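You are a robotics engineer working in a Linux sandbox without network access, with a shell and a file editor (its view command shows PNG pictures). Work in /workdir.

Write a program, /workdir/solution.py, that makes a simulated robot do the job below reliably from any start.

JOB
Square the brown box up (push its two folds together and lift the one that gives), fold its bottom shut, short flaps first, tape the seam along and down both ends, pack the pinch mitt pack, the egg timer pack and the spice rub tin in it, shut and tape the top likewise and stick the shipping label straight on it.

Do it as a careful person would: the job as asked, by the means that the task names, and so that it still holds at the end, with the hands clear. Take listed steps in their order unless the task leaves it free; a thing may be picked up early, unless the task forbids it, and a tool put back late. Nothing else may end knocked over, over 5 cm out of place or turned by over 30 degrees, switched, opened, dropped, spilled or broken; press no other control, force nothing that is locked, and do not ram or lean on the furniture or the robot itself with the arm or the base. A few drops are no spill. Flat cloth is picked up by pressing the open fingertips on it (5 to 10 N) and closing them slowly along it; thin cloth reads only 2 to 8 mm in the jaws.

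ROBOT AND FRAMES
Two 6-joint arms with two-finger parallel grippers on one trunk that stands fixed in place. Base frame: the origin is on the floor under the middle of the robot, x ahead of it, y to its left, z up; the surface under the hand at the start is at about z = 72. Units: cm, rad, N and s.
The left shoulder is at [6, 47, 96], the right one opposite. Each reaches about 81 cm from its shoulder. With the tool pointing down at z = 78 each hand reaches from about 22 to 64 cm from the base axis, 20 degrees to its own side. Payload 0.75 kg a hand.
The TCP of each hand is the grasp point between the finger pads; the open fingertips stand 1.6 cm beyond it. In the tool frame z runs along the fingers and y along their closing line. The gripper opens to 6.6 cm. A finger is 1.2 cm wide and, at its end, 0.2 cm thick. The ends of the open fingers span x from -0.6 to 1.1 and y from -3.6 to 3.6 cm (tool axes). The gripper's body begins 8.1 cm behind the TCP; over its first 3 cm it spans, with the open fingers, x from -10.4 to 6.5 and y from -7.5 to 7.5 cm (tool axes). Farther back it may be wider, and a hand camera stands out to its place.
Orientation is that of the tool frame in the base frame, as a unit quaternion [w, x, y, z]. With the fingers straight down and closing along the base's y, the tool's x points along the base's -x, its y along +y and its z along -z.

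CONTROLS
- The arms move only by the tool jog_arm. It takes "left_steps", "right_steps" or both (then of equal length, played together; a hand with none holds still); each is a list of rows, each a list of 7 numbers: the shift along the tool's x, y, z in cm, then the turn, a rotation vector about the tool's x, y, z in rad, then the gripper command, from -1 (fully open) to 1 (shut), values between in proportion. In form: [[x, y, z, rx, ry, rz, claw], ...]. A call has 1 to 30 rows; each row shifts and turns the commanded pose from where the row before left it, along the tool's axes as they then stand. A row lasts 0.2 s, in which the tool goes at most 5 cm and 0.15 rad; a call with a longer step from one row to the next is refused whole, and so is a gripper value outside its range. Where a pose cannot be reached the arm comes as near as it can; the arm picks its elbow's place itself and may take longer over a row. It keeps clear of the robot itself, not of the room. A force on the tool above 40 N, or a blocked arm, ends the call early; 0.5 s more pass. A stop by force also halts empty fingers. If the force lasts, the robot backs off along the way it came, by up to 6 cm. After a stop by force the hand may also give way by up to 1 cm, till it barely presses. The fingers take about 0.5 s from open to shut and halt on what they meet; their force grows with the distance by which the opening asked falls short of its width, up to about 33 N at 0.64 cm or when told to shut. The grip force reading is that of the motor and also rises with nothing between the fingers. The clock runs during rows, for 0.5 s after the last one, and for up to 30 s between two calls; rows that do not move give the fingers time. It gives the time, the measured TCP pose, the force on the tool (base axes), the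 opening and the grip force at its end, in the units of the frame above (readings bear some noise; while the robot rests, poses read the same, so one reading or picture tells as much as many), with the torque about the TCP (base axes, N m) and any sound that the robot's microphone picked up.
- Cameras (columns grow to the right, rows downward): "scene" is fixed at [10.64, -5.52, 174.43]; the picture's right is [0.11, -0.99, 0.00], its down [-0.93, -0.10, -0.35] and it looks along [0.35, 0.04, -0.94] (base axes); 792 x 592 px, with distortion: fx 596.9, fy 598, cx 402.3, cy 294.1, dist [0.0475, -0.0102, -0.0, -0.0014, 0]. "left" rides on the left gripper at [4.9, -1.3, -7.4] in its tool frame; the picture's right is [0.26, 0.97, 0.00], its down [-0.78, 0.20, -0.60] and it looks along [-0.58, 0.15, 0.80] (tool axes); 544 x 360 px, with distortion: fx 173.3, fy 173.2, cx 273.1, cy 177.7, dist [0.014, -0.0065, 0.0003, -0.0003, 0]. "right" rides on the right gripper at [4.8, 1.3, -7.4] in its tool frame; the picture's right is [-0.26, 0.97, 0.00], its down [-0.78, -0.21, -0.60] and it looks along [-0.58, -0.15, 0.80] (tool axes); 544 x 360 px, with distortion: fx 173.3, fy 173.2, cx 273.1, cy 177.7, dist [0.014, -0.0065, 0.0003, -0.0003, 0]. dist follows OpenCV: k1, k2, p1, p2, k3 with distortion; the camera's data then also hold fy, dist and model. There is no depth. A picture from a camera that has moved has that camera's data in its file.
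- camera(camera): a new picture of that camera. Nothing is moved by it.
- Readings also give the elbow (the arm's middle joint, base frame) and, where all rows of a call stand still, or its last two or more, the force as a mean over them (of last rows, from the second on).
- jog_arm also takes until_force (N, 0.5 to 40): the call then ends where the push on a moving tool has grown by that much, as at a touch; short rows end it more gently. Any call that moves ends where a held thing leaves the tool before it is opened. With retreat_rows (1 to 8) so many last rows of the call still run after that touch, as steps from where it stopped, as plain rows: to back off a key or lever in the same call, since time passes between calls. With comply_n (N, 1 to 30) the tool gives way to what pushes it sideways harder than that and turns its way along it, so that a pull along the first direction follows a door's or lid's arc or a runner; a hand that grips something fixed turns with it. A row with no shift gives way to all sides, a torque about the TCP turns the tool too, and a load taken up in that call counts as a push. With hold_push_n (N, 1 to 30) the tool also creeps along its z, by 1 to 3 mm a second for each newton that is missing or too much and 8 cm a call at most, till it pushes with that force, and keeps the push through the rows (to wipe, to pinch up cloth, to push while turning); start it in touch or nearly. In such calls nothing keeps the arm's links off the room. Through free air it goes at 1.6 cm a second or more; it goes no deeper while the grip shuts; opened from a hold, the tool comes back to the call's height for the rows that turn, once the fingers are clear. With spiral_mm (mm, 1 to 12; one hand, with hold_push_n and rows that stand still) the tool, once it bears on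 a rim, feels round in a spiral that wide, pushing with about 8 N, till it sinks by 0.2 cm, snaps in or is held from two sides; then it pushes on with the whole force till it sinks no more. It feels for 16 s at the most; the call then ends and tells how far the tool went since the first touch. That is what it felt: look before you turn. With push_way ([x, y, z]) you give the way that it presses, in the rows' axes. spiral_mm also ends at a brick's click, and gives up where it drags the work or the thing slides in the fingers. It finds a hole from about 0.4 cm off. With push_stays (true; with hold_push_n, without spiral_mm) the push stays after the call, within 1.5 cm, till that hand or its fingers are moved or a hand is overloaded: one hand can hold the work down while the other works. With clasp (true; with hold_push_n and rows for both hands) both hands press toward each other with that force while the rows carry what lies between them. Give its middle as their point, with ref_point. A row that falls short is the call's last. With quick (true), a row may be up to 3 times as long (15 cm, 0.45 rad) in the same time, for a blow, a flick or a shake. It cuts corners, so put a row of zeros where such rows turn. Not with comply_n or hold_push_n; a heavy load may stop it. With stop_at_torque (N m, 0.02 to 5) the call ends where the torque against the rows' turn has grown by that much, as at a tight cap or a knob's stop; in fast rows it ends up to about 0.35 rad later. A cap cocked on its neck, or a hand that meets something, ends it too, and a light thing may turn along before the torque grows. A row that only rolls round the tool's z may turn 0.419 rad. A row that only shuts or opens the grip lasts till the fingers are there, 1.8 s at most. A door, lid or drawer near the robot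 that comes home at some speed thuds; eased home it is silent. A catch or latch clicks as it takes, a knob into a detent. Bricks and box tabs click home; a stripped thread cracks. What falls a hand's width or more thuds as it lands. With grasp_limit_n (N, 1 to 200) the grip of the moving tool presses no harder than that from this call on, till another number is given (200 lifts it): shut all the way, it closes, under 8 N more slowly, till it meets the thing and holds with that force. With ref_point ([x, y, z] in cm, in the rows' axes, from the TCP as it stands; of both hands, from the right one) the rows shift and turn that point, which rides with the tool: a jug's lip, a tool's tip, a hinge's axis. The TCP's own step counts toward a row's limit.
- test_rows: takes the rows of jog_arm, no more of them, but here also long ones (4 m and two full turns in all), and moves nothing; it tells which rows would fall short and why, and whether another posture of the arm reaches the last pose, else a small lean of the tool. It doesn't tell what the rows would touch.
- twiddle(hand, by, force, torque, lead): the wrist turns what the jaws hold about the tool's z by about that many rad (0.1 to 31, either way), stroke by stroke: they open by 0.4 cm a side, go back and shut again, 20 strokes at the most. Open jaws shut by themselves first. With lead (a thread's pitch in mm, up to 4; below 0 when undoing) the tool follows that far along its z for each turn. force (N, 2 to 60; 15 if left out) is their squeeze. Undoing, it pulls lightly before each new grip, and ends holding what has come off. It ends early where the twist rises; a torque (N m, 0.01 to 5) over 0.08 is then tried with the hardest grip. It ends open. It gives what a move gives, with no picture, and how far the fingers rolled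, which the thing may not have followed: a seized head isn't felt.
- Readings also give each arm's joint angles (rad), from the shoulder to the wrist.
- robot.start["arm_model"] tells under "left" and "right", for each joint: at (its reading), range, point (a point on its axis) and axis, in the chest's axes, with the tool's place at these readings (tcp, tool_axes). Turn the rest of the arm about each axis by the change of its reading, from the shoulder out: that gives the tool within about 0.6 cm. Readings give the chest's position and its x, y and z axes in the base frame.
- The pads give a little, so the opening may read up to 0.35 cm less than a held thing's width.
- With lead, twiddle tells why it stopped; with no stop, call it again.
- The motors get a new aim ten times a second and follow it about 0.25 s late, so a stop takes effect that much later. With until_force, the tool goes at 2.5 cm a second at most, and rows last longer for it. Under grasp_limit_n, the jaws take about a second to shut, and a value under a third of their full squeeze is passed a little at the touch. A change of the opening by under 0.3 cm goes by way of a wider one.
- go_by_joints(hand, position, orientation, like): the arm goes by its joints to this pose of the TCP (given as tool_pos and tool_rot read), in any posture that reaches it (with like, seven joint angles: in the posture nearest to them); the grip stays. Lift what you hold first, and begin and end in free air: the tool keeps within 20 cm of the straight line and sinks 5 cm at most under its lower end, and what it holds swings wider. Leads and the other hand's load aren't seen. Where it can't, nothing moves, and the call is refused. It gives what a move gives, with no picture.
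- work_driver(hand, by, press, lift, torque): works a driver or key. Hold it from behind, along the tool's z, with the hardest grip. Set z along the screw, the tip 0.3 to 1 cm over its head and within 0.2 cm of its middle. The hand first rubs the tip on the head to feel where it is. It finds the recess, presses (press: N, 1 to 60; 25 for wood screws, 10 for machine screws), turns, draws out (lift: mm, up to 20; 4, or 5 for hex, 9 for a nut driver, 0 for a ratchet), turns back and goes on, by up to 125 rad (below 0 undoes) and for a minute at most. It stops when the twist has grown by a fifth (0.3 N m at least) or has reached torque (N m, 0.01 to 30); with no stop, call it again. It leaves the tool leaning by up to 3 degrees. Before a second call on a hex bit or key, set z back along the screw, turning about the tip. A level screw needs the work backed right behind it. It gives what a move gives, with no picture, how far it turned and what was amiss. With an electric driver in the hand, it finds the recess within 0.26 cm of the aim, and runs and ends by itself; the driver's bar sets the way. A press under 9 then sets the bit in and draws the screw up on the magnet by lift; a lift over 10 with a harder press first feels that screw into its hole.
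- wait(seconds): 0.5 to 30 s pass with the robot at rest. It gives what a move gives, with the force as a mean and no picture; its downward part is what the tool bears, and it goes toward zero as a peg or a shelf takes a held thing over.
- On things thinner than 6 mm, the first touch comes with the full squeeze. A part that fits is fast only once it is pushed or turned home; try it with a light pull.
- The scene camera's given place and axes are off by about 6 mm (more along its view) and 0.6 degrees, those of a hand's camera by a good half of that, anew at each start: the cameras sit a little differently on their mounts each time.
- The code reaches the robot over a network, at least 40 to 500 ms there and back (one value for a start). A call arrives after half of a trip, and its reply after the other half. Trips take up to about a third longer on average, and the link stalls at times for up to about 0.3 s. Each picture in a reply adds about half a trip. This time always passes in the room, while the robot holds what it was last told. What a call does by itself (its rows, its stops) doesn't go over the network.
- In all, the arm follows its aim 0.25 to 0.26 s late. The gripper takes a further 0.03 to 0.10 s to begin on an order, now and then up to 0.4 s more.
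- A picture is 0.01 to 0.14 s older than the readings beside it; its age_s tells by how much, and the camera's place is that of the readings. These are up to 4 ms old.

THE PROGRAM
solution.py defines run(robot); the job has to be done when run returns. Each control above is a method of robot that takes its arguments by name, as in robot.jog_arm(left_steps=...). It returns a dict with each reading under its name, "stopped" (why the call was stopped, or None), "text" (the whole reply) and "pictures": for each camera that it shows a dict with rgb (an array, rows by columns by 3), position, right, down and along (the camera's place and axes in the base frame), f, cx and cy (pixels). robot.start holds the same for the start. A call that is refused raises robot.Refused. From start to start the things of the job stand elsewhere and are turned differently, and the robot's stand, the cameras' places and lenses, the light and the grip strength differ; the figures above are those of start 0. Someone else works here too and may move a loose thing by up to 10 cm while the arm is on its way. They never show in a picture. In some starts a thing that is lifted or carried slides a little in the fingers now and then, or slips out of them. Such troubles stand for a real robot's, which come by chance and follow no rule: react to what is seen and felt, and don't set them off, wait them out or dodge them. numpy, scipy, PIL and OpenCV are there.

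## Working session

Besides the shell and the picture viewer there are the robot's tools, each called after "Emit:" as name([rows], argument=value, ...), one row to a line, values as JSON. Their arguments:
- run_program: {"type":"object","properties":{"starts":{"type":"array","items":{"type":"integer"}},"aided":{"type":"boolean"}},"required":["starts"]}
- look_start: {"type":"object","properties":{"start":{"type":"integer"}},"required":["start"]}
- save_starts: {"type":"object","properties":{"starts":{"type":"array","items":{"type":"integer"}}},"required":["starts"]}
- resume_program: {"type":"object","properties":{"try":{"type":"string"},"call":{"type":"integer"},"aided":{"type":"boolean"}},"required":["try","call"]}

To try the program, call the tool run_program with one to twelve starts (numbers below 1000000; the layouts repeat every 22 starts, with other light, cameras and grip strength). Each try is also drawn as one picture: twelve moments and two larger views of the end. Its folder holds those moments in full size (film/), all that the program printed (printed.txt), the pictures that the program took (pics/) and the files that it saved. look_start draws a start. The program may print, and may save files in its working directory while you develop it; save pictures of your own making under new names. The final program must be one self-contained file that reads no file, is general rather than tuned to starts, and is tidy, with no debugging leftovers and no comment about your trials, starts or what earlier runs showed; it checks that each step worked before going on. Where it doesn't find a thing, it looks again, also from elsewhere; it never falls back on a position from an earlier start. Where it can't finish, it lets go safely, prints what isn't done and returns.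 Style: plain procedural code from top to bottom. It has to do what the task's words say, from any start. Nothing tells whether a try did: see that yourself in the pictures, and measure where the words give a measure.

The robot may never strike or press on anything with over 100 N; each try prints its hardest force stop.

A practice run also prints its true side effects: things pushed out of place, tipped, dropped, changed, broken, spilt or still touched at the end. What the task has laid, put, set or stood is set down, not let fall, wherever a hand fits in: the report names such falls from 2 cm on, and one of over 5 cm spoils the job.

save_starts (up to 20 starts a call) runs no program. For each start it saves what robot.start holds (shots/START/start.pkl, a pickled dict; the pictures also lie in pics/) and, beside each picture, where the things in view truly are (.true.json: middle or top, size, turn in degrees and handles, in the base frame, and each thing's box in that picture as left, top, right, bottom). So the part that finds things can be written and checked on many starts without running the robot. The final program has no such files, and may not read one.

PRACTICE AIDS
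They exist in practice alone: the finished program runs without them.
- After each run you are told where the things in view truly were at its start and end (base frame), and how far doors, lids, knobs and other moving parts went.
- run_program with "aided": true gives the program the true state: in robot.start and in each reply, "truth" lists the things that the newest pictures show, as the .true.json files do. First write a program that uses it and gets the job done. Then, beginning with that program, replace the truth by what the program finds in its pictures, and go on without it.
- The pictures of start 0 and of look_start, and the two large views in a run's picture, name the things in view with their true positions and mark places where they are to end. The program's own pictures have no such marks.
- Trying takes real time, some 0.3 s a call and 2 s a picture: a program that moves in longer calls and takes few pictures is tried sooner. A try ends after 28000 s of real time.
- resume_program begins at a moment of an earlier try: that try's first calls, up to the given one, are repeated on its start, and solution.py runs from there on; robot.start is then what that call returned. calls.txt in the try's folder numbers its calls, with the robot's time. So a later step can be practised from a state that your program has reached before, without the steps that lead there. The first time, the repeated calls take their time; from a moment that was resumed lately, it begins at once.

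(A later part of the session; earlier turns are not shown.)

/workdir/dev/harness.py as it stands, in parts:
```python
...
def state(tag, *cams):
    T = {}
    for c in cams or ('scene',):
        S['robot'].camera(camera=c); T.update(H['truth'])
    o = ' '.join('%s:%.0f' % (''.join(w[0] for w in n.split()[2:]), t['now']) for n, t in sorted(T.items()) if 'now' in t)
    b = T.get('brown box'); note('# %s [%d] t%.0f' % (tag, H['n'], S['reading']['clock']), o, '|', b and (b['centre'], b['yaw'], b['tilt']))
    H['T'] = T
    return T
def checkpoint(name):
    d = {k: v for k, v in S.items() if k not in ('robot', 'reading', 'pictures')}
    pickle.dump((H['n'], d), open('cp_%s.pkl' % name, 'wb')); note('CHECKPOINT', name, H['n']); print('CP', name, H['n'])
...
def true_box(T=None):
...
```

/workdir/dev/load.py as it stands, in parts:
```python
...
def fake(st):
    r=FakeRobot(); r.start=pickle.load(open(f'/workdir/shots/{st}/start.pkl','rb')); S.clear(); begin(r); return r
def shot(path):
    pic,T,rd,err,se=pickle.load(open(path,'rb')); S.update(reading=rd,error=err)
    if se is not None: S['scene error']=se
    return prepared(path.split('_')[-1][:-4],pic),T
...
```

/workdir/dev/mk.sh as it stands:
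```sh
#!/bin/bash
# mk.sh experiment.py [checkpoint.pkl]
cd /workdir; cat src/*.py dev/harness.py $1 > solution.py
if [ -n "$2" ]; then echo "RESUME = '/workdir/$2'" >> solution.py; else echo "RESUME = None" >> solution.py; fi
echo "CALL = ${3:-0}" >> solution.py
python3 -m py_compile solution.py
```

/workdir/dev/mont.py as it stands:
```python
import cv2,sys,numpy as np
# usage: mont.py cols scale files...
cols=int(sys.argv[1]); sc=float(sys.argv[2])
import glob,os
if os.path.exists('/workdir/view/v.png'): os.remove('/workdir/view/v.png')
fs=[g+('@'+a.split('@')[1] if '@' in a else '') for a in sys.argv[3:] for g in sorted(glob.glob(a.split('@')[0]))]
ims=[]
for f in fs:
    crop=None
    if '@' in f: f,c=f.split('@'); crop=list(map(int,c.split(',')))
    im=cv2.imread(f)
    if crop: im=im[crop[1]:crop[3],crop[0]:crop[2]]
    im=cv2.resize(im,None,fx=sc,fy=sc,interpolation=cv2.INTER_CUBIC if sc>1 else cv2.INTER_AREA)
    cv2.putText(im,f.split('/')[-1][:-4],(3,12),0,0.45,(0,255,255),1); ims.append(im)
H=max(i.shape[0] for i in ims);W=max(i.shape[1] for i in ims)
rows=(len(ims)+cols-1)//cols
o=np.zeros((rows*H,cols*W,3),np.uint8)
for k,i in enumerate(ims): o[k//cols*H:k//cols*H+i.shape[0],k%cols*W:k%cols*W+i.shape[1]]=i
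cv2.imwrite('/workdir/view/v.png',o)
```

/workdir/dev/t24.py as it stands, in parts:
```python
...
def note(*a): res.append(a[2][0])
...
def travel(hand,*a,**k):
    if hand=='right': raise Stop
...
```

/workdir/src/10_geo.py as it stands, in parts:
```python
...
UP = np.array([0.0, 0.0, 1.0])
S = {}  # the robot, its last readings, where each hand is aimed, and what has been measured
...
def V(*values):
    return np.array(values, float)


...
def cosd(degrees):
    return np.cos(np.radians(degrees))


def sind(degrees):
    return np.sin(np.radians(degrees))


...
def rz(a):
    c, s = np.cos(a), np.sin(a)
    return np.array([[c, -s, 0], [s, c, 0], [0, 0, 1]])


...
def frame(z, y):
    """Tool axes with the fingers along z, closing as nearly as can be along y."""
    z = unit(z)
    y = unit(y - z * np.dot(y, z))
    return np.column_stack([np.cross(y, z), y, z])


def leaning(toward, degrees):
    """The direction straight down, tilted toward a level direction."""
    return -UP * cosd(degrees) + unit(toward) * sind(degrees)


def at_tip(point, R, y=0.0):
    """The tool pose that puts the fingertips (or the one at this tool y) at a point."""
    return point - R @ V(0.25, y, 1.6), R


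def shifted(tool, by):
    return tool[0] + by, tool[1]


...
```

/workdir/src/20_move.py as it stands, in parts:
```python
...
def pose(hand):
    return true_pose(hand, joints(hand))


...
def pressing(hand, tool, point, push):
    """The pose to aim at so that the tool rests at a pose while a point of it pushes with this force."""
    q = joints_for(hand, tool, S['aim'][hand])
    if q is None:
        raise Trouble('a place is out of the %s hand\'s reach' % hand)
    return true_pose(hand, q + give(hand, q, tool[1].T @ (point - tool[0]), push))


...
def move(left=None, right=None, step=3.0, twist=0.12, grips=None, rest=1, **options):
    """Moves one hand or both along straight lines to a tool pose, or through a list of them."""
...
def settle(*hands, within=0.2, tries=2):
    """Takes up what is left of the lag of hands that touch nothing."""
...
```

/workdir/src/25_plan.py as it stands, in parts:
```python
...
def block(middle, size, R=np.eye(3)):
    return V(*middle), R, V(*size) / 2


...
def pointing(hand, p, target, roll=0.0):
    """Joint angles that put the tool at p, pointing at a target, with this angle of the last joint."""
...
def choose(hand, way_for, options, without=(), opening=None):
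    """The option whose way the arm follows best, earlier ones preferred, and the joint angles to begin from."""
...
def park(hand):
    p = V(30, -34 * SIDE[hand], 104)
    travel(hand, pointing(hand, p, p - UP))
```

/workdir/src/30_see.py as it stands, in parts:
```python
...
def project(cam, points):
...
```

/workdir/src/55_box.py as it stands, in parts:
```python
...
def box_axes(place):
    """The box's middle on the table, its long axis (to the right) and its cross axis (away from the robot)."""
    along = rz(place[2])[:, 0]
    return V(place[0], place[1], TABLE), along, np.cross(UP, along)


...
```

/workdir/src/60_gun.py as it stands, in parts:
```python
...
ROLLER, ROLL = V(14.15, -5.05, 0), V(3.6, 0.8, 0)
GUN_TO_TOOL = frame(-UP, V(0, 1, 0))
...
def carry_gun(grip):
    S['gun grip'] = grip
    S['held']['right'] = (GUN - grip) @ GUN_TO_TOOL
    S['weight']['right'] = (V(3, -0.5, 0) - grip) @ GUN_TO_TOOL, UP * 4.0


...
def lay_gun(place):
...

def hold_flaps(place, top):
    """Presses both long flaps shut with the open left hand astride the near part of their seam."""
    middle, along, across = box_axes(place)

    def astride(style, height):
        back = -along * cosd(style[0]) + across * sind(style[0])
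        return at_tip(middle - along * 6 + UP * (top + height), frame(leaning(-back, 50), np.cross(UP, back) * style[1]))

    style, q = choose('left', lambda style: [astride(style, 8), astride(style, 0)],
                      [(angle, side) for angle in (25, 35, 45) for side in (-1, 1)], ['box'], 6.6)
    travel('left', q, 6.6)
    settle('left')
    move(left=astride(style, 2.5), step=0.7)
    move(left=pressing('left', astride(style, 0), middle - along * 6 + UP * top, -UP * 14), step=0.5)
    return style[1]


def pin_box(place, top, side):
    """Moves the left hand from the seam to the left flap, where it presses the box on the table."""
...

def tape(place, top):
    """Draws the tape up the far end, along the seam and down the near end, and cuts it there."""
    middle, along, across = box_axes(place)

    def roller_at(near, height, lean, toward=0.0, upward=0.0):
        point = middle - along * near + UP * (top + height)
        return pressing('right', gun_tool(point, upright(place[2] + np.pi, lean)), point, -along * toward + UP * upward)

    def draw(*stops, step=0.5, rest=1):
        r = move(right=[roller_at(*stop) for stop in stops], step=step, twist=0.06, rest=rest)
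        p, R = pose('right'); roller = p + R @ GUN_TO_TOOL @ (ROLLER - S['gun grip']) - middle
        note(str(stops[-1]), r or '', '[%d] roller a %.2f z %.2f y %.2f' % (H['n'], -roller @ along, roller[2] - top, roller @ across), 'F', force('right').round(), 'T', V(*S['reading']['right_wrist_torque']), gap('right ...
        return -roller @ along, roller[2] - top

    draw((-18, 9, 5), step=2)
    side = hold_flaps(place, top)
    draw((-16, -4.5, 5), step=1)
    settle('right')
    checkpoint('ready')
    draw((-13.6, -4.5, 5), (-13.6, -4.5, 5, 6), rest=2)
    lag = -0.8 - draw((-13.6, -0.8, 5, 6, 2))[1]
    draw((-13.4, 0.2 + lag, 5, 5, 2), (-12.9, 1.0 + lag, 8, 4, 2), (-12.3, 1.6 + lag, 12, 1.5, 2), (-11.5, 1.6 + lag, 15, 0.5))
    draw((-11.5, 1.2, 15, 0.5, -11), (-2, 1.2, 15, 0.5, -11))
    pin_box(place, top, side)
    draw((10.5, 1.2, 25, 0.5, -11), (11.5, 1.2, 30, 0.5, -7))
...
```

View /workdir/view/v.png

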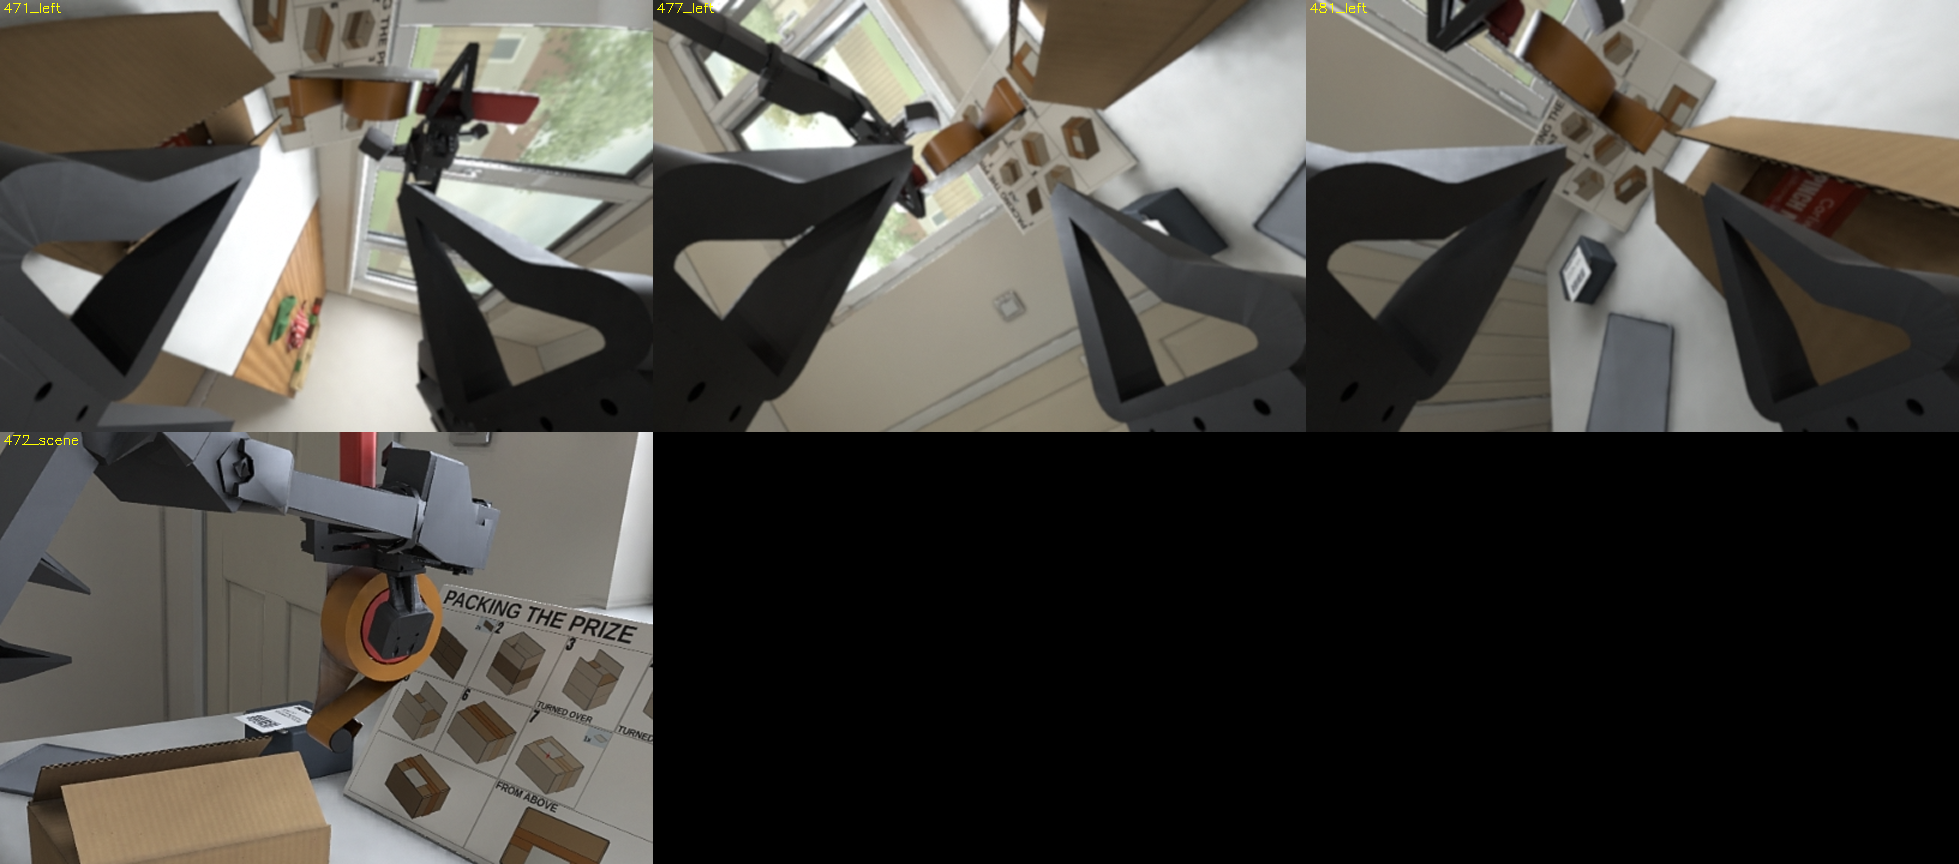

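```bash
cd /workdir && cat > dev/t25.py <<'EOF'
exec(open('/workdir/dev/load.py').read())
fake(3)
def circle(c,r,w,n=40): a=np.linspace(0,2*np.pi,n); return V(c[0],c[1],w)+r*np.stack([np.cos(a),np.sin(a),0*a],1)
def draw(cam,p,G,k=2):
    im=cv2.resize(cam['rgb'][:,:,::-1],None,fx=k,fy=k,interpolation=cv2.INTER_CUBIC)
    for P in [circle(ROLL,5.5,2.5),circle(ROLL,5.5,-2.3),circle(ROLL,3.8,2.5),circle(ROLLER,1.2,2.5),circle(ROLLER,1.2,-2.3),V(*[(u,v,1.5) for u,v in ((-15.3,-2.8),(-15.3,-.6),(-3.2,-.6),(-3.2,-2.8))])]:
        for x in project(cam,P@G.T+p): cv2.circle(im,tuple(((x+.5)*k-.5).round().astype(int)),1,(0,255,0),-1)
    return im
for i,f in enumerate(('473_right','471_left','472_scene')):
    cam,T=shot('runs/065_start3/%s.pkl'%f); p,R=pose('right'); G=R@GUN_TO_TOOL.T
    im=draw(cam,V(58.8,-13.2,103.2),G)
    cv2.imwrite('view/a%d.png'%i,im if i<2 else im[50:770,500:1588])
cam,T=shot(sorted(glob.glob('runs/063_start3/3[67]*_scene.pkl'))[0]); g=T['red tape gun']; cv2.imwrite('view/a3.png',draw(cam,V(*g['centre']),rz(np.radians(g['yaw'])))[464:,496:])
EOF
python3 dev/t25.py; python3 dev/mont.py 2 0.8 view/a[0-3].png
```

```text
Traceback (most recent call last):
  File "/workdir/dev/t25.py", line 13, in <module>
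    cam,T=shot(sorted(glob.glob('runs/063_start3/3[67]*_scene.pkl'))[0]); g=T['red tape gun']; cv2.imwrite('view/a3.png',draw(cam,V(*g['centre']),rz(np.radians(g['yaw'])))[464:,496:])
                                                                            ~^^^^^^^^^^^^^^^^
KeyError: 'red tape gun'
```

View /workdir/view/v.png

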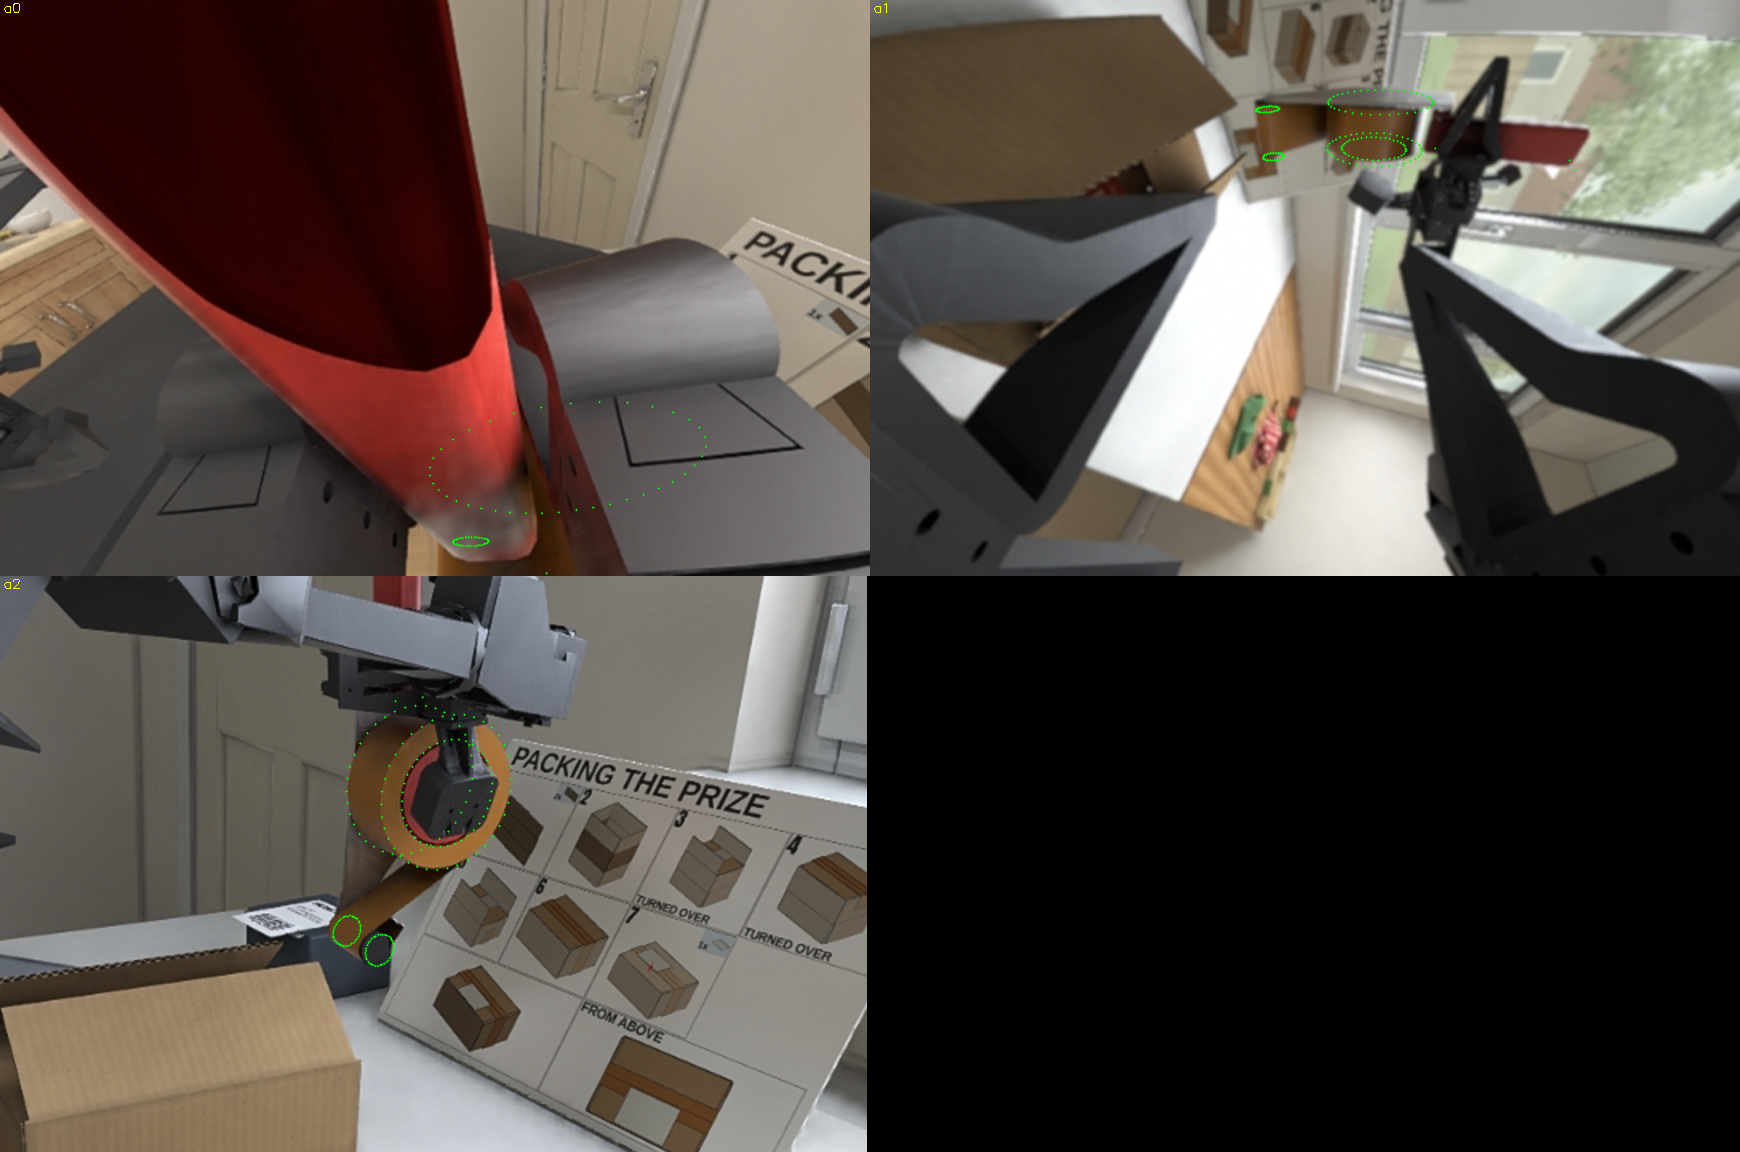

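```bash
cd /workdir && cat > dev/e37.py <<'EOF'
def experiment():
    place = V(38.85, -11.8, np.radians(-0.9)); top = 10.55
    middle, along, across = box_axes(place)
    p, R = pose('right'); G = R @ GUN_TO_TOOL.T
    carry_gun(G.T @ (p - V(*state('g')['red tape gun']['centre']))); note(S['gun grip'])
    tape(place, top); state('taped', 'scene', 'left'); checkpoint('taped')
    S['room']['box'] = [block(V(*place[:2], 77.3), (24.8, 16.8, 10.6), rz(place[2]))]
    park('left'); lay_gun(V(42.5, -50.2, np.radians(-7))); checkpoint('laid')
    travel('right', pointing('right', V(56, -22, 88), middle + along * 12 + UP * 6, 0), 6.6)
    state('done', 'scene', 'right'); true_box(); park('right')
    travel('left', pointing('left', V(52, 18, 92), V(64, 18, 79), 0), 6.6); state('label', 'left'); checkpoint('label')
EOF
dev/mk.sh dev/e37.py runs/064_start3/cp_deep.pkl 466
```

```text
(no output)
```

Emit:
resume_program(try="064_start3", call=466, aided=true)

```text
start 3: the program ran to its end; ended at 1109 s after 14 calls; force stops 0; side effects: parcel back top is still touched; parcel front top is still touched; parcel gun is still touched; picture: runs/066_start3/film.png
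truly, at the start (base frame, cm): brown box middle [39.9, -10.8, 72.2], turned -73.0 degrees; pinch mitt pack middle [47.4, 15.0, 74.4], turned 37.0 degrees; brown box inside top [35.6, -12.2, 80.3], turned -73.0 degrees; egg timer pack middle [41.5, 21.8, 74.2], turned 41.0 degrees; spice rub tin middle [35.5, 28.8, 74.4], turned 41.0 degrees; shipping label middle [66.6, 18.4, 79.5], turned -83.0 degrees; brown box left bottom flap middle [30.3, -9.6, 72.8], turned to 0.0 degrees (shut 90.0, open 0.0); prize tray middle [41.5, 21.8, 72.4], turned 41.0 degrees; brown box left wall middle [38.7, -7.0, 72.8], turned to 2.0 degrees (shut 90.0, open 0.0); brown box front bottom flap middle [31.2, -13.6, 72.2], turned to 0.0 degrees (shut 90.0, open 0.0); brown box left top flap middle [47.0, -4.4, 72.8], turned to 0.0 degrees (shut 90.0, open 0.0); brown box front top flap middle [48.6, -8.1, 72.2], turned to 0.0 degrees (shut 90.0, open 0.0); brown box back bottom flap middle [35.9, -28.8, 73.1], turned to 0.0 degrees (shut 90.0, open 0.0); brown box back wall middle [44.7, -26.1, 73.1], turned to 178.0 degrees (shut 90.0, open 0.0); brown box back top flap middle [53.4, -23.4, 73.1], turned to 0.0 degrees (shut 90.0, open 0.0); brown box right bottom flap middle [37.5, -32.5, 72.5], turned to -0.0 degrees (shut 90.0, open 0.0)
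truly, at the end (base frame, cm): brown box middle [39.0, -20.0, 77.2], turned 179.0 degrees; pinch mitt pack middle [38.7, -13.2, 78.3], turned 90.0 degrees; shipping label middle [66.6, 18.4, 79.5], turned -83.0 degrees; brown box right top flap middle [30.7, -11.6, 81.8], turned to 91.7 degrees (shut 90.0, open 0.0); brown box back top flap middle [38.6, -7.7, 82.3], turned to 90.3 degrees (shut 90.0, open 0.0); brown box right wall middle [26.7, -11.6, 77.2], turned to 87.6 degrees (shut 90.0, open 0.0); brown box front top flap middle [39.1, -16.0, 82.3], turned to 90.3 degrees (shut 90.0, open 0.0); red tape gun middle [42.2, -12.1, 98.5], turned -8.0 degrees; brown box back wall middle [38.7, -3.7, 77.2], turned to 92.4 degrees (shut 90.0, open 0.0); brown box front bottom flap middle [39.1, -16.0, 72.2], turned to 90.0 degrees (shut 90.0, open 0.0); brown box left top flap middle [47.0, -12.1, 81.9], turned to 90.5 degrees (shut 90.0, open 0.0); brown box left bottom flap middle [47.0, -12.1, 72.5], turned to 89.7 degrees (shut 90.0, open 0.0); brown box left wall middle [51.0, -12.0, 77.2], turned to 87.6 degrees (shut 90.0, open 0.0); prize tray middle [41.4, 23.9, 72.4], turned 43.0 degrees
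truly, parts that move: brown box left bottom flap turns from 90 (shut) to 0 (open) degrees: 0 at the start, 0 to 89.7 on the way, 89.7 at the end; brown box left wall turns from 90 (shut) to 0 (open) degrees: 2 at the start, 2 to 87.6 on the way, 87.6 at the end; brown box front bottom flap turns from 90 (shut) to 0 (open) degrees: 0 at the start, 0 to 90 on the way, 90 at the end; brown box left top flap turns from 90 (shut) to 0 (open) degrees: 0 at the start, 0 to 90.5 on the way, 90.5 at the end; brown box front top flap turns from 90 (shut) to 0 (open) degrees: 0 at the start, 0 to 90.3 on the way, 90.3 at the end; brown box back bottom flap turns from 90 (shut) to 0 (open) degrees: 0 at the start, 0 to 0 on the way, 0 at the end; brown box back wall turns from 90 (shut) to 0 (open) degrees: 178 at the start, 92.4 to 178 on the way, 92.4 at the end; brown box back top flap turns from 90 (shut) to 0 (open) degrees: 0 at the start, 0 to 90.3 on the way, 90.3 at the end
CP ready 476
   tape(place, top); state('taped', 'scene', 'left'); checkpoint('taped')
    ~~~~^^^^^^^^^^^^
  File "solution.py", line 1079, in tape
    pin_box(place, top, side)
    ~~~~~~~^^^^^^^^^^^^^^^^^^
  File "solution.py", line 1051, in pin_box
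    move(left=[up, shifted(up, across * 7), at_tip(point + UP * 3, R)], grips={'left': 3.0}, step=2)
    ~~~~^^^^^^^^^^^^^^^^^^^^^^^^^^^^^^^^^^^^^^^^^^^^^^^^^^^^^^^^^^^^^^^^^^^^^^^^^^^^^^^^^^^^^^^^^^^^
  File "solution.py", line 320, in move
    raise Trouble('the %s hand cannot follow its way' % hand)
<run_path>.Trouble: the left hand cannot follow its way
```

```bash
cd /workdir && dev/L 170 | sed 's/bbf:90 //; s/fbf:90 //; s/lbf:90 //; s/rbf:90 //'; R=$(ls -d runs/* | tail -1); python3 dev/mont.py 3 1 $(ls $R/*_*.png | tail -5)
```

```text
runs/066_start3
# g [467] t1069 btf:46 bw:92 ftf:49 ltf:90 lw:88 rtf:92 rw:88 | ([39.0, -20.0, 77.2], 179.0, 90)
[-6.07 -1.62 -4.98]
(-18, 9, 5)  [468] roller a -17.99 z 9.06 y 0.05 F [-26. -10.  -2.] T [ 0.35  0.13 -0.37] 1.31
   choose left (np.float64(0.9814146410102591), (25, -1))
(-16, -4.5, 5)  [474] roller a -15.93 z -4.23 y -0.26 F [ 1.  2. -0.] T [-0.13  0.06 -0.2 ] 1.31
CHECKPOINT ready 476
   call 477 ['heard: rip']
(-13.6, -4.5, 5, 6)  [477] roller a -12.82 z -4.75 y 0.65 F [12.  2. -0.] T [ 0.25 -1.13  0.54] 1.37
   call 478 ['heard: rip']
(-13.6, -0.8, 5, 6, 2)  [478] roller a -12.79 z -0.65 y 0.72 F [12.  3. -7.] T [ 0.54 -0.91  0.32] 1.37
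   call 479 ['heard: rip']
(-11.5, np.float64(1.4487589737527238), 15, 0.5)  [479] roller a -11.25 z 1.16 y 0.02 F [19.  8. -4.] T [0.19 0.15 0.33] 1.29
   call 480 ['heard: rip, rip, rip']
(-2, 1.2, 15, 0.5, -11)  [480] roller a -1.44 z 1.05 y -0.27 F [12.  4.  0.] T [ 0.05 -0.15  0.39] 1.29
Traceback (most recent call last):
  File "solution.py", line 1228, in run
    experiment()
    ~~~~~~~~~~^^
  File "solution.py", line 1256, in experiment
    tape(place, top); state('taped', 'scene', 'left'); checkpoint('taped')
    ~~~~^^^^^^^^^^^^
  File "solution.py", line 1079, in tape
    pin_box(place, top, side)
    ~~~~~~~^^^^^^^^^^^^^^^^^^
  File "solution.py", line 1051, in pin_box
    move(left=[up, shifted(up, across * 7), at_tip(point + UP * 3, R)], grips={'left': 3.0}, step=2)
    ~~~~^^^^^^^^^^^^^^^^^^^^^^^^^^^^^^^^^^^^^^^^^^^^^^^^^^^^^^^^^^^^^^^^^^^^^^^^^^^^^^^^^^^^^^^^^^^^
  File "solution.py", line 320, in move
    raise Trouble('the %s hand cannot follow its way' % hand)
<run_path>.Trouble: the left hand cannot follow its way
```

View /workdir/view/v.png

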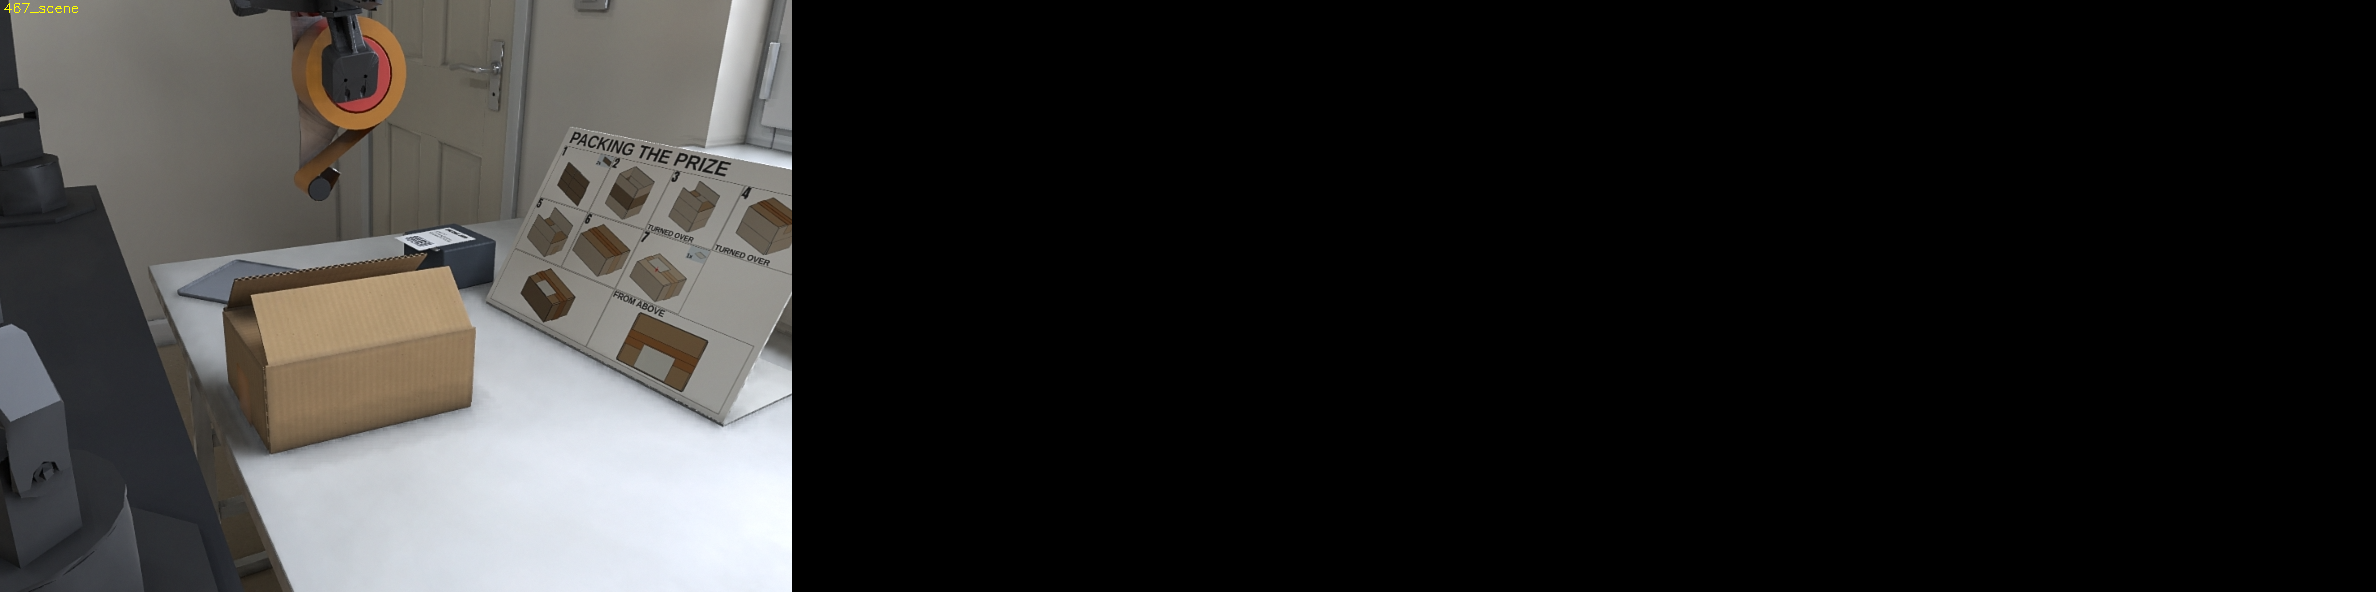

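```bash
cd /workdir && python3 - <<'EOF'
s=open('src/60_gun.py').read()
a=s.index('def hold_flaps'); b=s.index('def tape(')
s=s[:a]+'''def pinning_ways(place, top):
    """Two ways for the open left hand: down astride the near part of the seam, and from there over to the left flap."""
    middle, along, across = box_axes(place)

    def ways(style):
        first, second, side = style
        tools = []
        for point, angle in ((middle - along * 6, first), (middle + across * 5.8, second)):
            back = -along * cosd(angle) + across * sind(angle)
            tools.append(at_tip(point + UP * top, frame(leaning(-back, 50), np.cross(UP, back) * side)))
        up = shifted(tools[0], UP * 4)
        return [shifted(tools[0], UP * 8), shifted(tools[0], UP * 2.5), tools[0]], [up, shifted(up, across * 7), shifted(tools[1], UP * 3), tools[1]]

    styles = [(first, second, side) for second in (90, 75) for first in (25, 35, 45, 15) for side in (-1, 1)]
    style, q = choose('left', lambda style: sum(ways(style), []), styles, ['box'], 6.6)
    return (q, *ways(style))


def press_left(tool, newtons):
    move(left=pressing('left', tool, tool[0] + tool[1][:, 2] * 1.6, -UP * newtons), step=0.5)


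'''+s[b:]
s=s.replace('''    side = hold_flaps(place, top)
''','''    q, astride, aside = pinning_ways(place, top)
    travel('left', q, 6.6)
    settle('left')
    move(left=astride[1], step=0.7)
    press_left(astride[2], 14)
''').replace('''    pin_box(place, top, side)
''','''    move(left=aside[:-1], grips={'left': 3.0}, step=2)
    settle('left')
    press_left(aside[-1], 15)
''')
open('src/60_gun.py','w').write(s)
EOF
cat > dev/t26.py <<'EOF'
exec(open('/workdir/dev/load.py').read())
fake(3)
res=[]
def note(*a): res.append(a[2])
for top in (18.5,10.55):
    for h in (0,-10,10):
        o='top %.0f h %d: '%(top,h)
        for x,y in ((36,-10),(40,-10),(36,-14),(40,-14),(44,-14),(36,-18),(40,-18),(40,-21)):
            res.clear()
            try: pinning_ways(V(x,y,np.radians(h)),top)
            except (Trouble): pass
            o+=' (%d,%d) %.1f%s'%(x,y,res[0][0],str(res[0][1]).replace(' ',''))
        print(o)
EOF
python3 dev/t26.py
```

```text
top 18 h 0:  (36,-10) 0.4(25,90,-1) (40,-10) 0.5(25,90,-1) (36,-14) 0.6(25,90,-1) (40,-14) 0.6(25,90,-1) (44,-14) 0.7(25,90,-1) (36,-18) 0.7(35,90,-1) (40,-18) 0.8(45,75,-1) (40,-21) 0.0None
top 18 h -10:  (36,-10) 0.4(25,90,-1) (40,-10) 0.5(25,90,-1) (36,-14) 0.5(25,90,-1) (40,-14) 0.6(25,90,-1) (44,-14) 0.8(15,75,-1) (36,-18) 0.7(25,90,-1) (40,-18) 0.8(25,90,-1) (40,-21) 0.9(45,75,-1)
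top 18 h 10:  (36,-10) 0.4(25,90,-1) (40,-10) 0.5(25,90,-1) (36,-14) 0.6(35,90,-1) (40,-14) 0.6(35,90,-1) (44,-14) 0.8(45,90,-1) (36,-18) 0.7(45,90,-1) (40,-18) 0.0None (40,-21) 0.0None
top 11 h 0:  (36,-10) 0.1(25,75,-1) (40,-10) 0.1(35,90,-1) (36,-14) 0.0None (40,-14) 0.0None (44,-14) 0.3(25,90,-1) (36,-18) 0.3(45,75,-1) (40,-18) 0.4(35,90,-1) (40,-21) 0.3(45,90,-1)
top 11 h -10:  (36,-10) 0.1(15,75,-1) (40,-10) 0.1(25,90,-1) (36,-14) 0.1(45,90,-1) (40,-14) 0.0None (44,-14) 0.3(25,75,-1) (36,-18) 0.3(25,75,-1) (40,-18) 0.4(25,90,-1) (40,-21) 0.6(35,75,-1)
top 11 h 10:  (36,-10) 0.1(35,90,-1) (40,-10) 0.1(25,90,-1) (36,-14) 0.0None (40,-14) 0.0None (44,-14) 0.3(35,75,-1) (36,-18) 0.2(45,75,-1) (40,-18) 0.4(45,90,-1) (40,-21) 0.0None
```

```bash
cd /workdir && python3 - <<'EOF'
s=open('src/60_gun.py').read()
s=s.replace("first, second, side = style","first, second, lean, side = style").replace("leaning(-back, 50), np.cross(UP, back) * side","leaning(-back, lean), np.cross(UP, back) * side")
s=s.replace("styles = [(first, second, side) for second in (90, 75) for first in (25, 35, 45, 15) for side in (-1, 1)]","styles = [(first, second, lean, side) for lean in (50, 57, 63) for second in (90, 75) for first in (25, 35, 45) for side in (-1, 1)]")
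open('src/60_gun.py','w').write(s)
EOF
python3 dev/t26.py
```

```text
top 18 h 0:  (36,-10) 0.4(25,90,50,-1) (40,-10) 0.5(25,90,50,-1) (36,-14) 0.6(25,90,50,-1) (40,-14) 0.6(25,90,50,-1) (44,-14) 0.7(25,90,50,-1) (36,-18) 0.7(35,90,50,-1) (40,-18) 0.8(45,75,50,-1) (40,-21) 0.5(45,90,57,-1)
top 18 h -10:  (36,-10) 0.5(35,90,63,-1) (40,-10) 0.5(25,90,50,-1) (36,-14) 0.5(25,90,50,-1) (40,-14) 0.6(25,90,50,-1) (44,-14) 0.7(25,90,50,-1) (36,-18) 0.7(25,90,50,-1) (40,-18) 0.8(25,90,50,-1) (40,-21) 0.9(45,75,50,-1)
top 18 h 10:  (36,-10) 0.4(25,90,50,-1) (40,-10) 0.5(25,90,50,-1) (36,-14) 0.6(35,90,50,-1) (40,-14) 0.6(35,90,50,-1) (44,-14) 0.8(45,90,50,-1) (36,-18) 0.7(45,90,50,-1) (40,-18) 0.4(45,90,57,-1) (40,-21) 0.0None
top 11 h 0:  (36,-10) 0.4(45,90,57,-1) (40,-10) 0.8(25,90,63,-1) (36,-14) 0.4(45,90,57,-1) (40,-14) 0.6(25,90,63,-1) (44,-14) 0.6(45,90,63,-1) (36,-18) 0.4(45,90,63,-1) (40,-18) 0.4(35,90,63,-1) (40,-21) 0.3(45,90,50,-1)
top 11 h -10:  (36,-10) 0.5(45,90,63,-1) (40,-10) 0.8(25,90,63,-1) (36,-14) 0.5(45,90,63,-1) (40,-14) 0.6(25,90,63,-1) (44,-14) 0.6(25,90,63,-1) (36,-18) 0.5(45,90,63,-1) (40,-18) 0.5(45,90,63,-1) (40,-21) 0.6(35,75,50,-1)
top 11 h 10:  (36,-10) 0.1(35,90,50,-1) (40,-10) 0.8(25,90,63,-1) (36,-14) 0.1(45,90,57,-1) (40,-14) 0.6(35,90,63,-1) (44,-14) 0.5(35,90,63,-1) (36,-18) 0.2(45,75,50,-1) (40,-18) 0.4(45,90,63,-1) (40,-21) 0.0None
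```

```bash
cd /workdir && dev/mk.sh dev/e37.py runs/064_start3/cp_deep.pkl 466
```

```text
(no output)
```

Emit:
resume_program(try="064_start3", call=466, aided=true)

```text
start 3: the program ran to its end; ended at 1184 s after 42 calls; force stops 1, the hardest at 40 N; side effects: none; picture: runs/067_start3/film.png
truly, at the start (base frame, cm): brown box middle [39.9, -10.8, 72.2], turned -73.0 degrees; pinch mitt pack middle [47.4, 15.0, 74.4], turned 37.0 degrees; brown box inside top [35.6, -12.2, 80.3], turned -73.0 degrees; egg timer pack middle [41.5, 21.8, 74.2], turned 41.0 degrees; spice rub tin middle [35.5, 28.8, 74.4], turned 41.0 degrees; shipping label middle [66.6, 18.4, 79.5], turned -83.0 degrees; brown box left bottom flap middle [30.3, -9.6, 72.8], turned to 0.0 degrees (shut 90.0, open 0.0); prize tray middle [41.5, 21.8, 72.4], turned 41.0 degrees; brown box left wall middle [38.7, -7.0, 72.8], turned to 2.0 degrees (shut 90.0, open 0.0); brown box front bottom flap middle [31.2, -13.6, 72.2], turned to 0.0 degrees (shut 90.0, open 0.0); brown box left top flap middle [47.0, -4.4, 72.8], turned to 0.0 degrees (shut 90.0, open 0.0); brown box front top flap middle [48.6, -8.1, 72.2], turned to 0.0 degrees (shut 90.0, open 0.0); brown box back bottom flap middle [35.9, -28.8, 73.1], turned to 0.0 degrees (shut 90.0, open 0.0); brown box back wall middle [44.7, -26.1, 73.1], turned to 178.0 degrees (shut 90.0, open 0.0); brown box back top flap middle [53.4, -23.4, 73.1], turned to 0.0 degrees (shut 90.0, open 0.0); brown box right bottom flap middle [37.5, -32.5, 72.5], turned to -0.0 degrees (shut 90.0, open 0.0)
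truly, at the end (base frame, cm): brown box middle [39.9, -14.1, 77.2], turned 147.0 degrees; shipping label middle [66.6, 18.4, 79.5], turned -83.0 degrees; brown box back top flap middle [46.5, -2.7, 84.8], turned to 52.5 degrees (shut 90.0, open 0.0); brown box back wall middle [48.3, 0.0, 77.3], turned to 92.4 degrees (shut 90.0, open 0.0); prize tray middle [41.4, 23.9, 72.4], turned 43.0 degrees; label feeder middle [69.2, 18.7, 75.7], turned -83.0 degrees; brown box right wall middle [33.9, -0.4, 77.2], turned to 87.6 degrees (shut 90.0, open 0.0); brown box left top flap middle [50.8, -11.6, 81.9], turned to 90.4 degrees (shut 90.0, open 0.0); brown box front top flap middle [41.5, -11.5, 85.0], turned to 48.8 degrees (shut 90.0, open 0.0); brown box left wall middle [54.3, -13.7, 77.2], turned to 87.6 degrees (shut 90.0, open 0.0); brown box front bottom flap middle [42.1, -10.6, 72.2], turned to 89.9 degrees (shut 90.0, open 0.0); red tape gun middle [42.9, -51.9, 74.9], turned -19.0 degrees; box leaflet middle [81.6, -13.6, 85.3], turned -82.0 degrees
truly, parts that move: brown box left bottom flap turns from 90 (shut) to 0 (open) degrees: 0 at the start, 0 to 89.7 on the way, 89.7 at the end; brown box left wall turns from 90 (shut) to 0 (open) degrees: 2 at the start, 2 to 87.6 on the way, 87.6 at the end; brown box front bottom flap turns from 90 (shut) to 0 (open) degrees: 0 at the start, 0 to 90 on the way, 89.9 at the end; brown box left top flap turns from 90 (shut) to 0 (open) degrees: 0 at the start, 0 to 90.5 on the way, 90.4 at the end; brown box front top flap turns from 90 (shut) to 0 (open) degrees: 0 at the start, 0 to 80.2 on the way, 48.8 at the end; brown box back bottom flap turns from 90 (shut) to 0 (open) degrees: 0 at the start, 0 to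 0 on the way, 0 at the end; brown box back wall turns from 90 (shut) to 0 (open) degrees: 178 at the start, 92.4 to 178 on the way, 92.4 at the end; brown box back top flap turns from 90 (shut) to 0 (open) degrees: 0 at the start, 0 to 90.3 on the way, 52.5 at the end
CP ready 476
CP taped 493
CP laid 502
CP label 508
```

```bash
cd /workdir && dev/L 170 | sed 's/bbf:90 //; s/fbf:90 //; s/lbf:90 //; s/rbf:90 //'; R=$(ls -d runs/* | tail -1); python3 dev/mont.py 2 1 $(ls $R/*_*.png | tail -5 | sed 's/scene.png/scene.png@100,150,644,510/')
```

```text
runs/067_start3
# g [467] t1069 btf:46 bw:92 ftf:49 ltf:90 lw:88 rtf:92 rw:88 | ([39.0, -20.0, 77.2], 179.0, 90)
[-6.07 -1.62 -4.98]
(-18, 9, 5)  [468] roller a -17.99 z 9.06 y 0.05 F [-26. -10.  -2.] T [ 0.35  0.13 -0.37] 1.31
   choose left (np.float64(0.8184063908816039), (45, 90, 63, -1))
(-16, -4.5, 5)  [474] roller a -16.04 z -4.19 y -0.14 F [2. 1. 1.] T [-0.07  0.04 -0.27] 1.31
CHECKPOINT ready 476
(-13.6, -4.5, 5, 6)  [477] roller a -12.85 z -4.81 y 0.56 F [ 3. -1. -0.] T [ 0.33 -1.17  0.64] 1.37
(-13.6, -0.8, 5, 6, 2)  [478] roller a -12.66 z -0.83 y 0.74 F [ 7.  2. -8.] T [ 0.64 -0.95  0.56] 1.39
(-11.5, np.float64(1.6326230925934404), 15, 0.5)  [479] roller a -12.74 z 1.96 y -0.28 F [20.  7. -2.] T [ 0.19 -0.38  0.42] 1.33
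(-2, 1.2, 15, 0.5, -11)  [480] roller a -3.26 z 1.79 y -0.50 F [12.  2.  4.] T [-0.39 -0.71  0.14] 1.88
   call 484 ['stopped in row 9 (left hand): the force on the tool passed its limit at 40 N (the readings are from after the stop); the commanded pose is now the measured 
(11.5, 1.2, 30, 0.5, -7)  [486] roller a 13.40 z 0.00 y -0.59 F [ 9. 10. -6.] T [0.43 0.25 0.17] 1.28
(13.6, -0.5, 50)  [487] roller a 13.51 z -0.33 y 0.10 F [2. 2. 4.] T [0.1  0.34 0.08] 1.28
(13.6, -5.5, 50, -6, -1)  [488] roller a 10.96 z -4.25 y -0.92 F [-4. -6.  5.] T [-0.1   0.43 -0.14] 1.28
(13.6, -5.5, 34, -3)  [489] roller a 11.82 z -4.81 y -0.47 F [ -2.  -2. -11.] T [ 0.62  0.28 -0.06] 1.27
(18, 5, 20)  [490] roller a 17.85 z 4.96 y 0.05 F [-0.  1. -9.] T [0.56 0.27 0.13] 1.27
# taped [493] t1145 btf:52 bw:92 ftf:49 ltf:90 lw:88 rtf:92 rw:88 | ([39.9, -14.1, 77.2], 147.0, 90)
CHECKPOINT taped 493
laid [499] r tip [ 35.58 -50.84  72.26] lag [-0.46 -0.01 -0.19] [ 0.  0. -0.] F [ 5. -2.  0.] T [ 0.03  0.7  -0.07] gap 1.28 23.6
CHECKPOINT laid 502
# done [505] t1177 btf:52 bw:92 ftf:49 ltf:90 lw:88 rtf:92 rw:88 | ([39.9, -14.1, 77.2], 147.0, 90)
   true box [44.1  -7.05 77.2 ] 146.9
# label [508] t1184 btf:52 bw:92 ftf:49 ltf:90 lw:88 rtf:92 rw:88 | ([39.9, -14.1, 77.2], 147.0, 90)
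CHECKPOINT label 508
```

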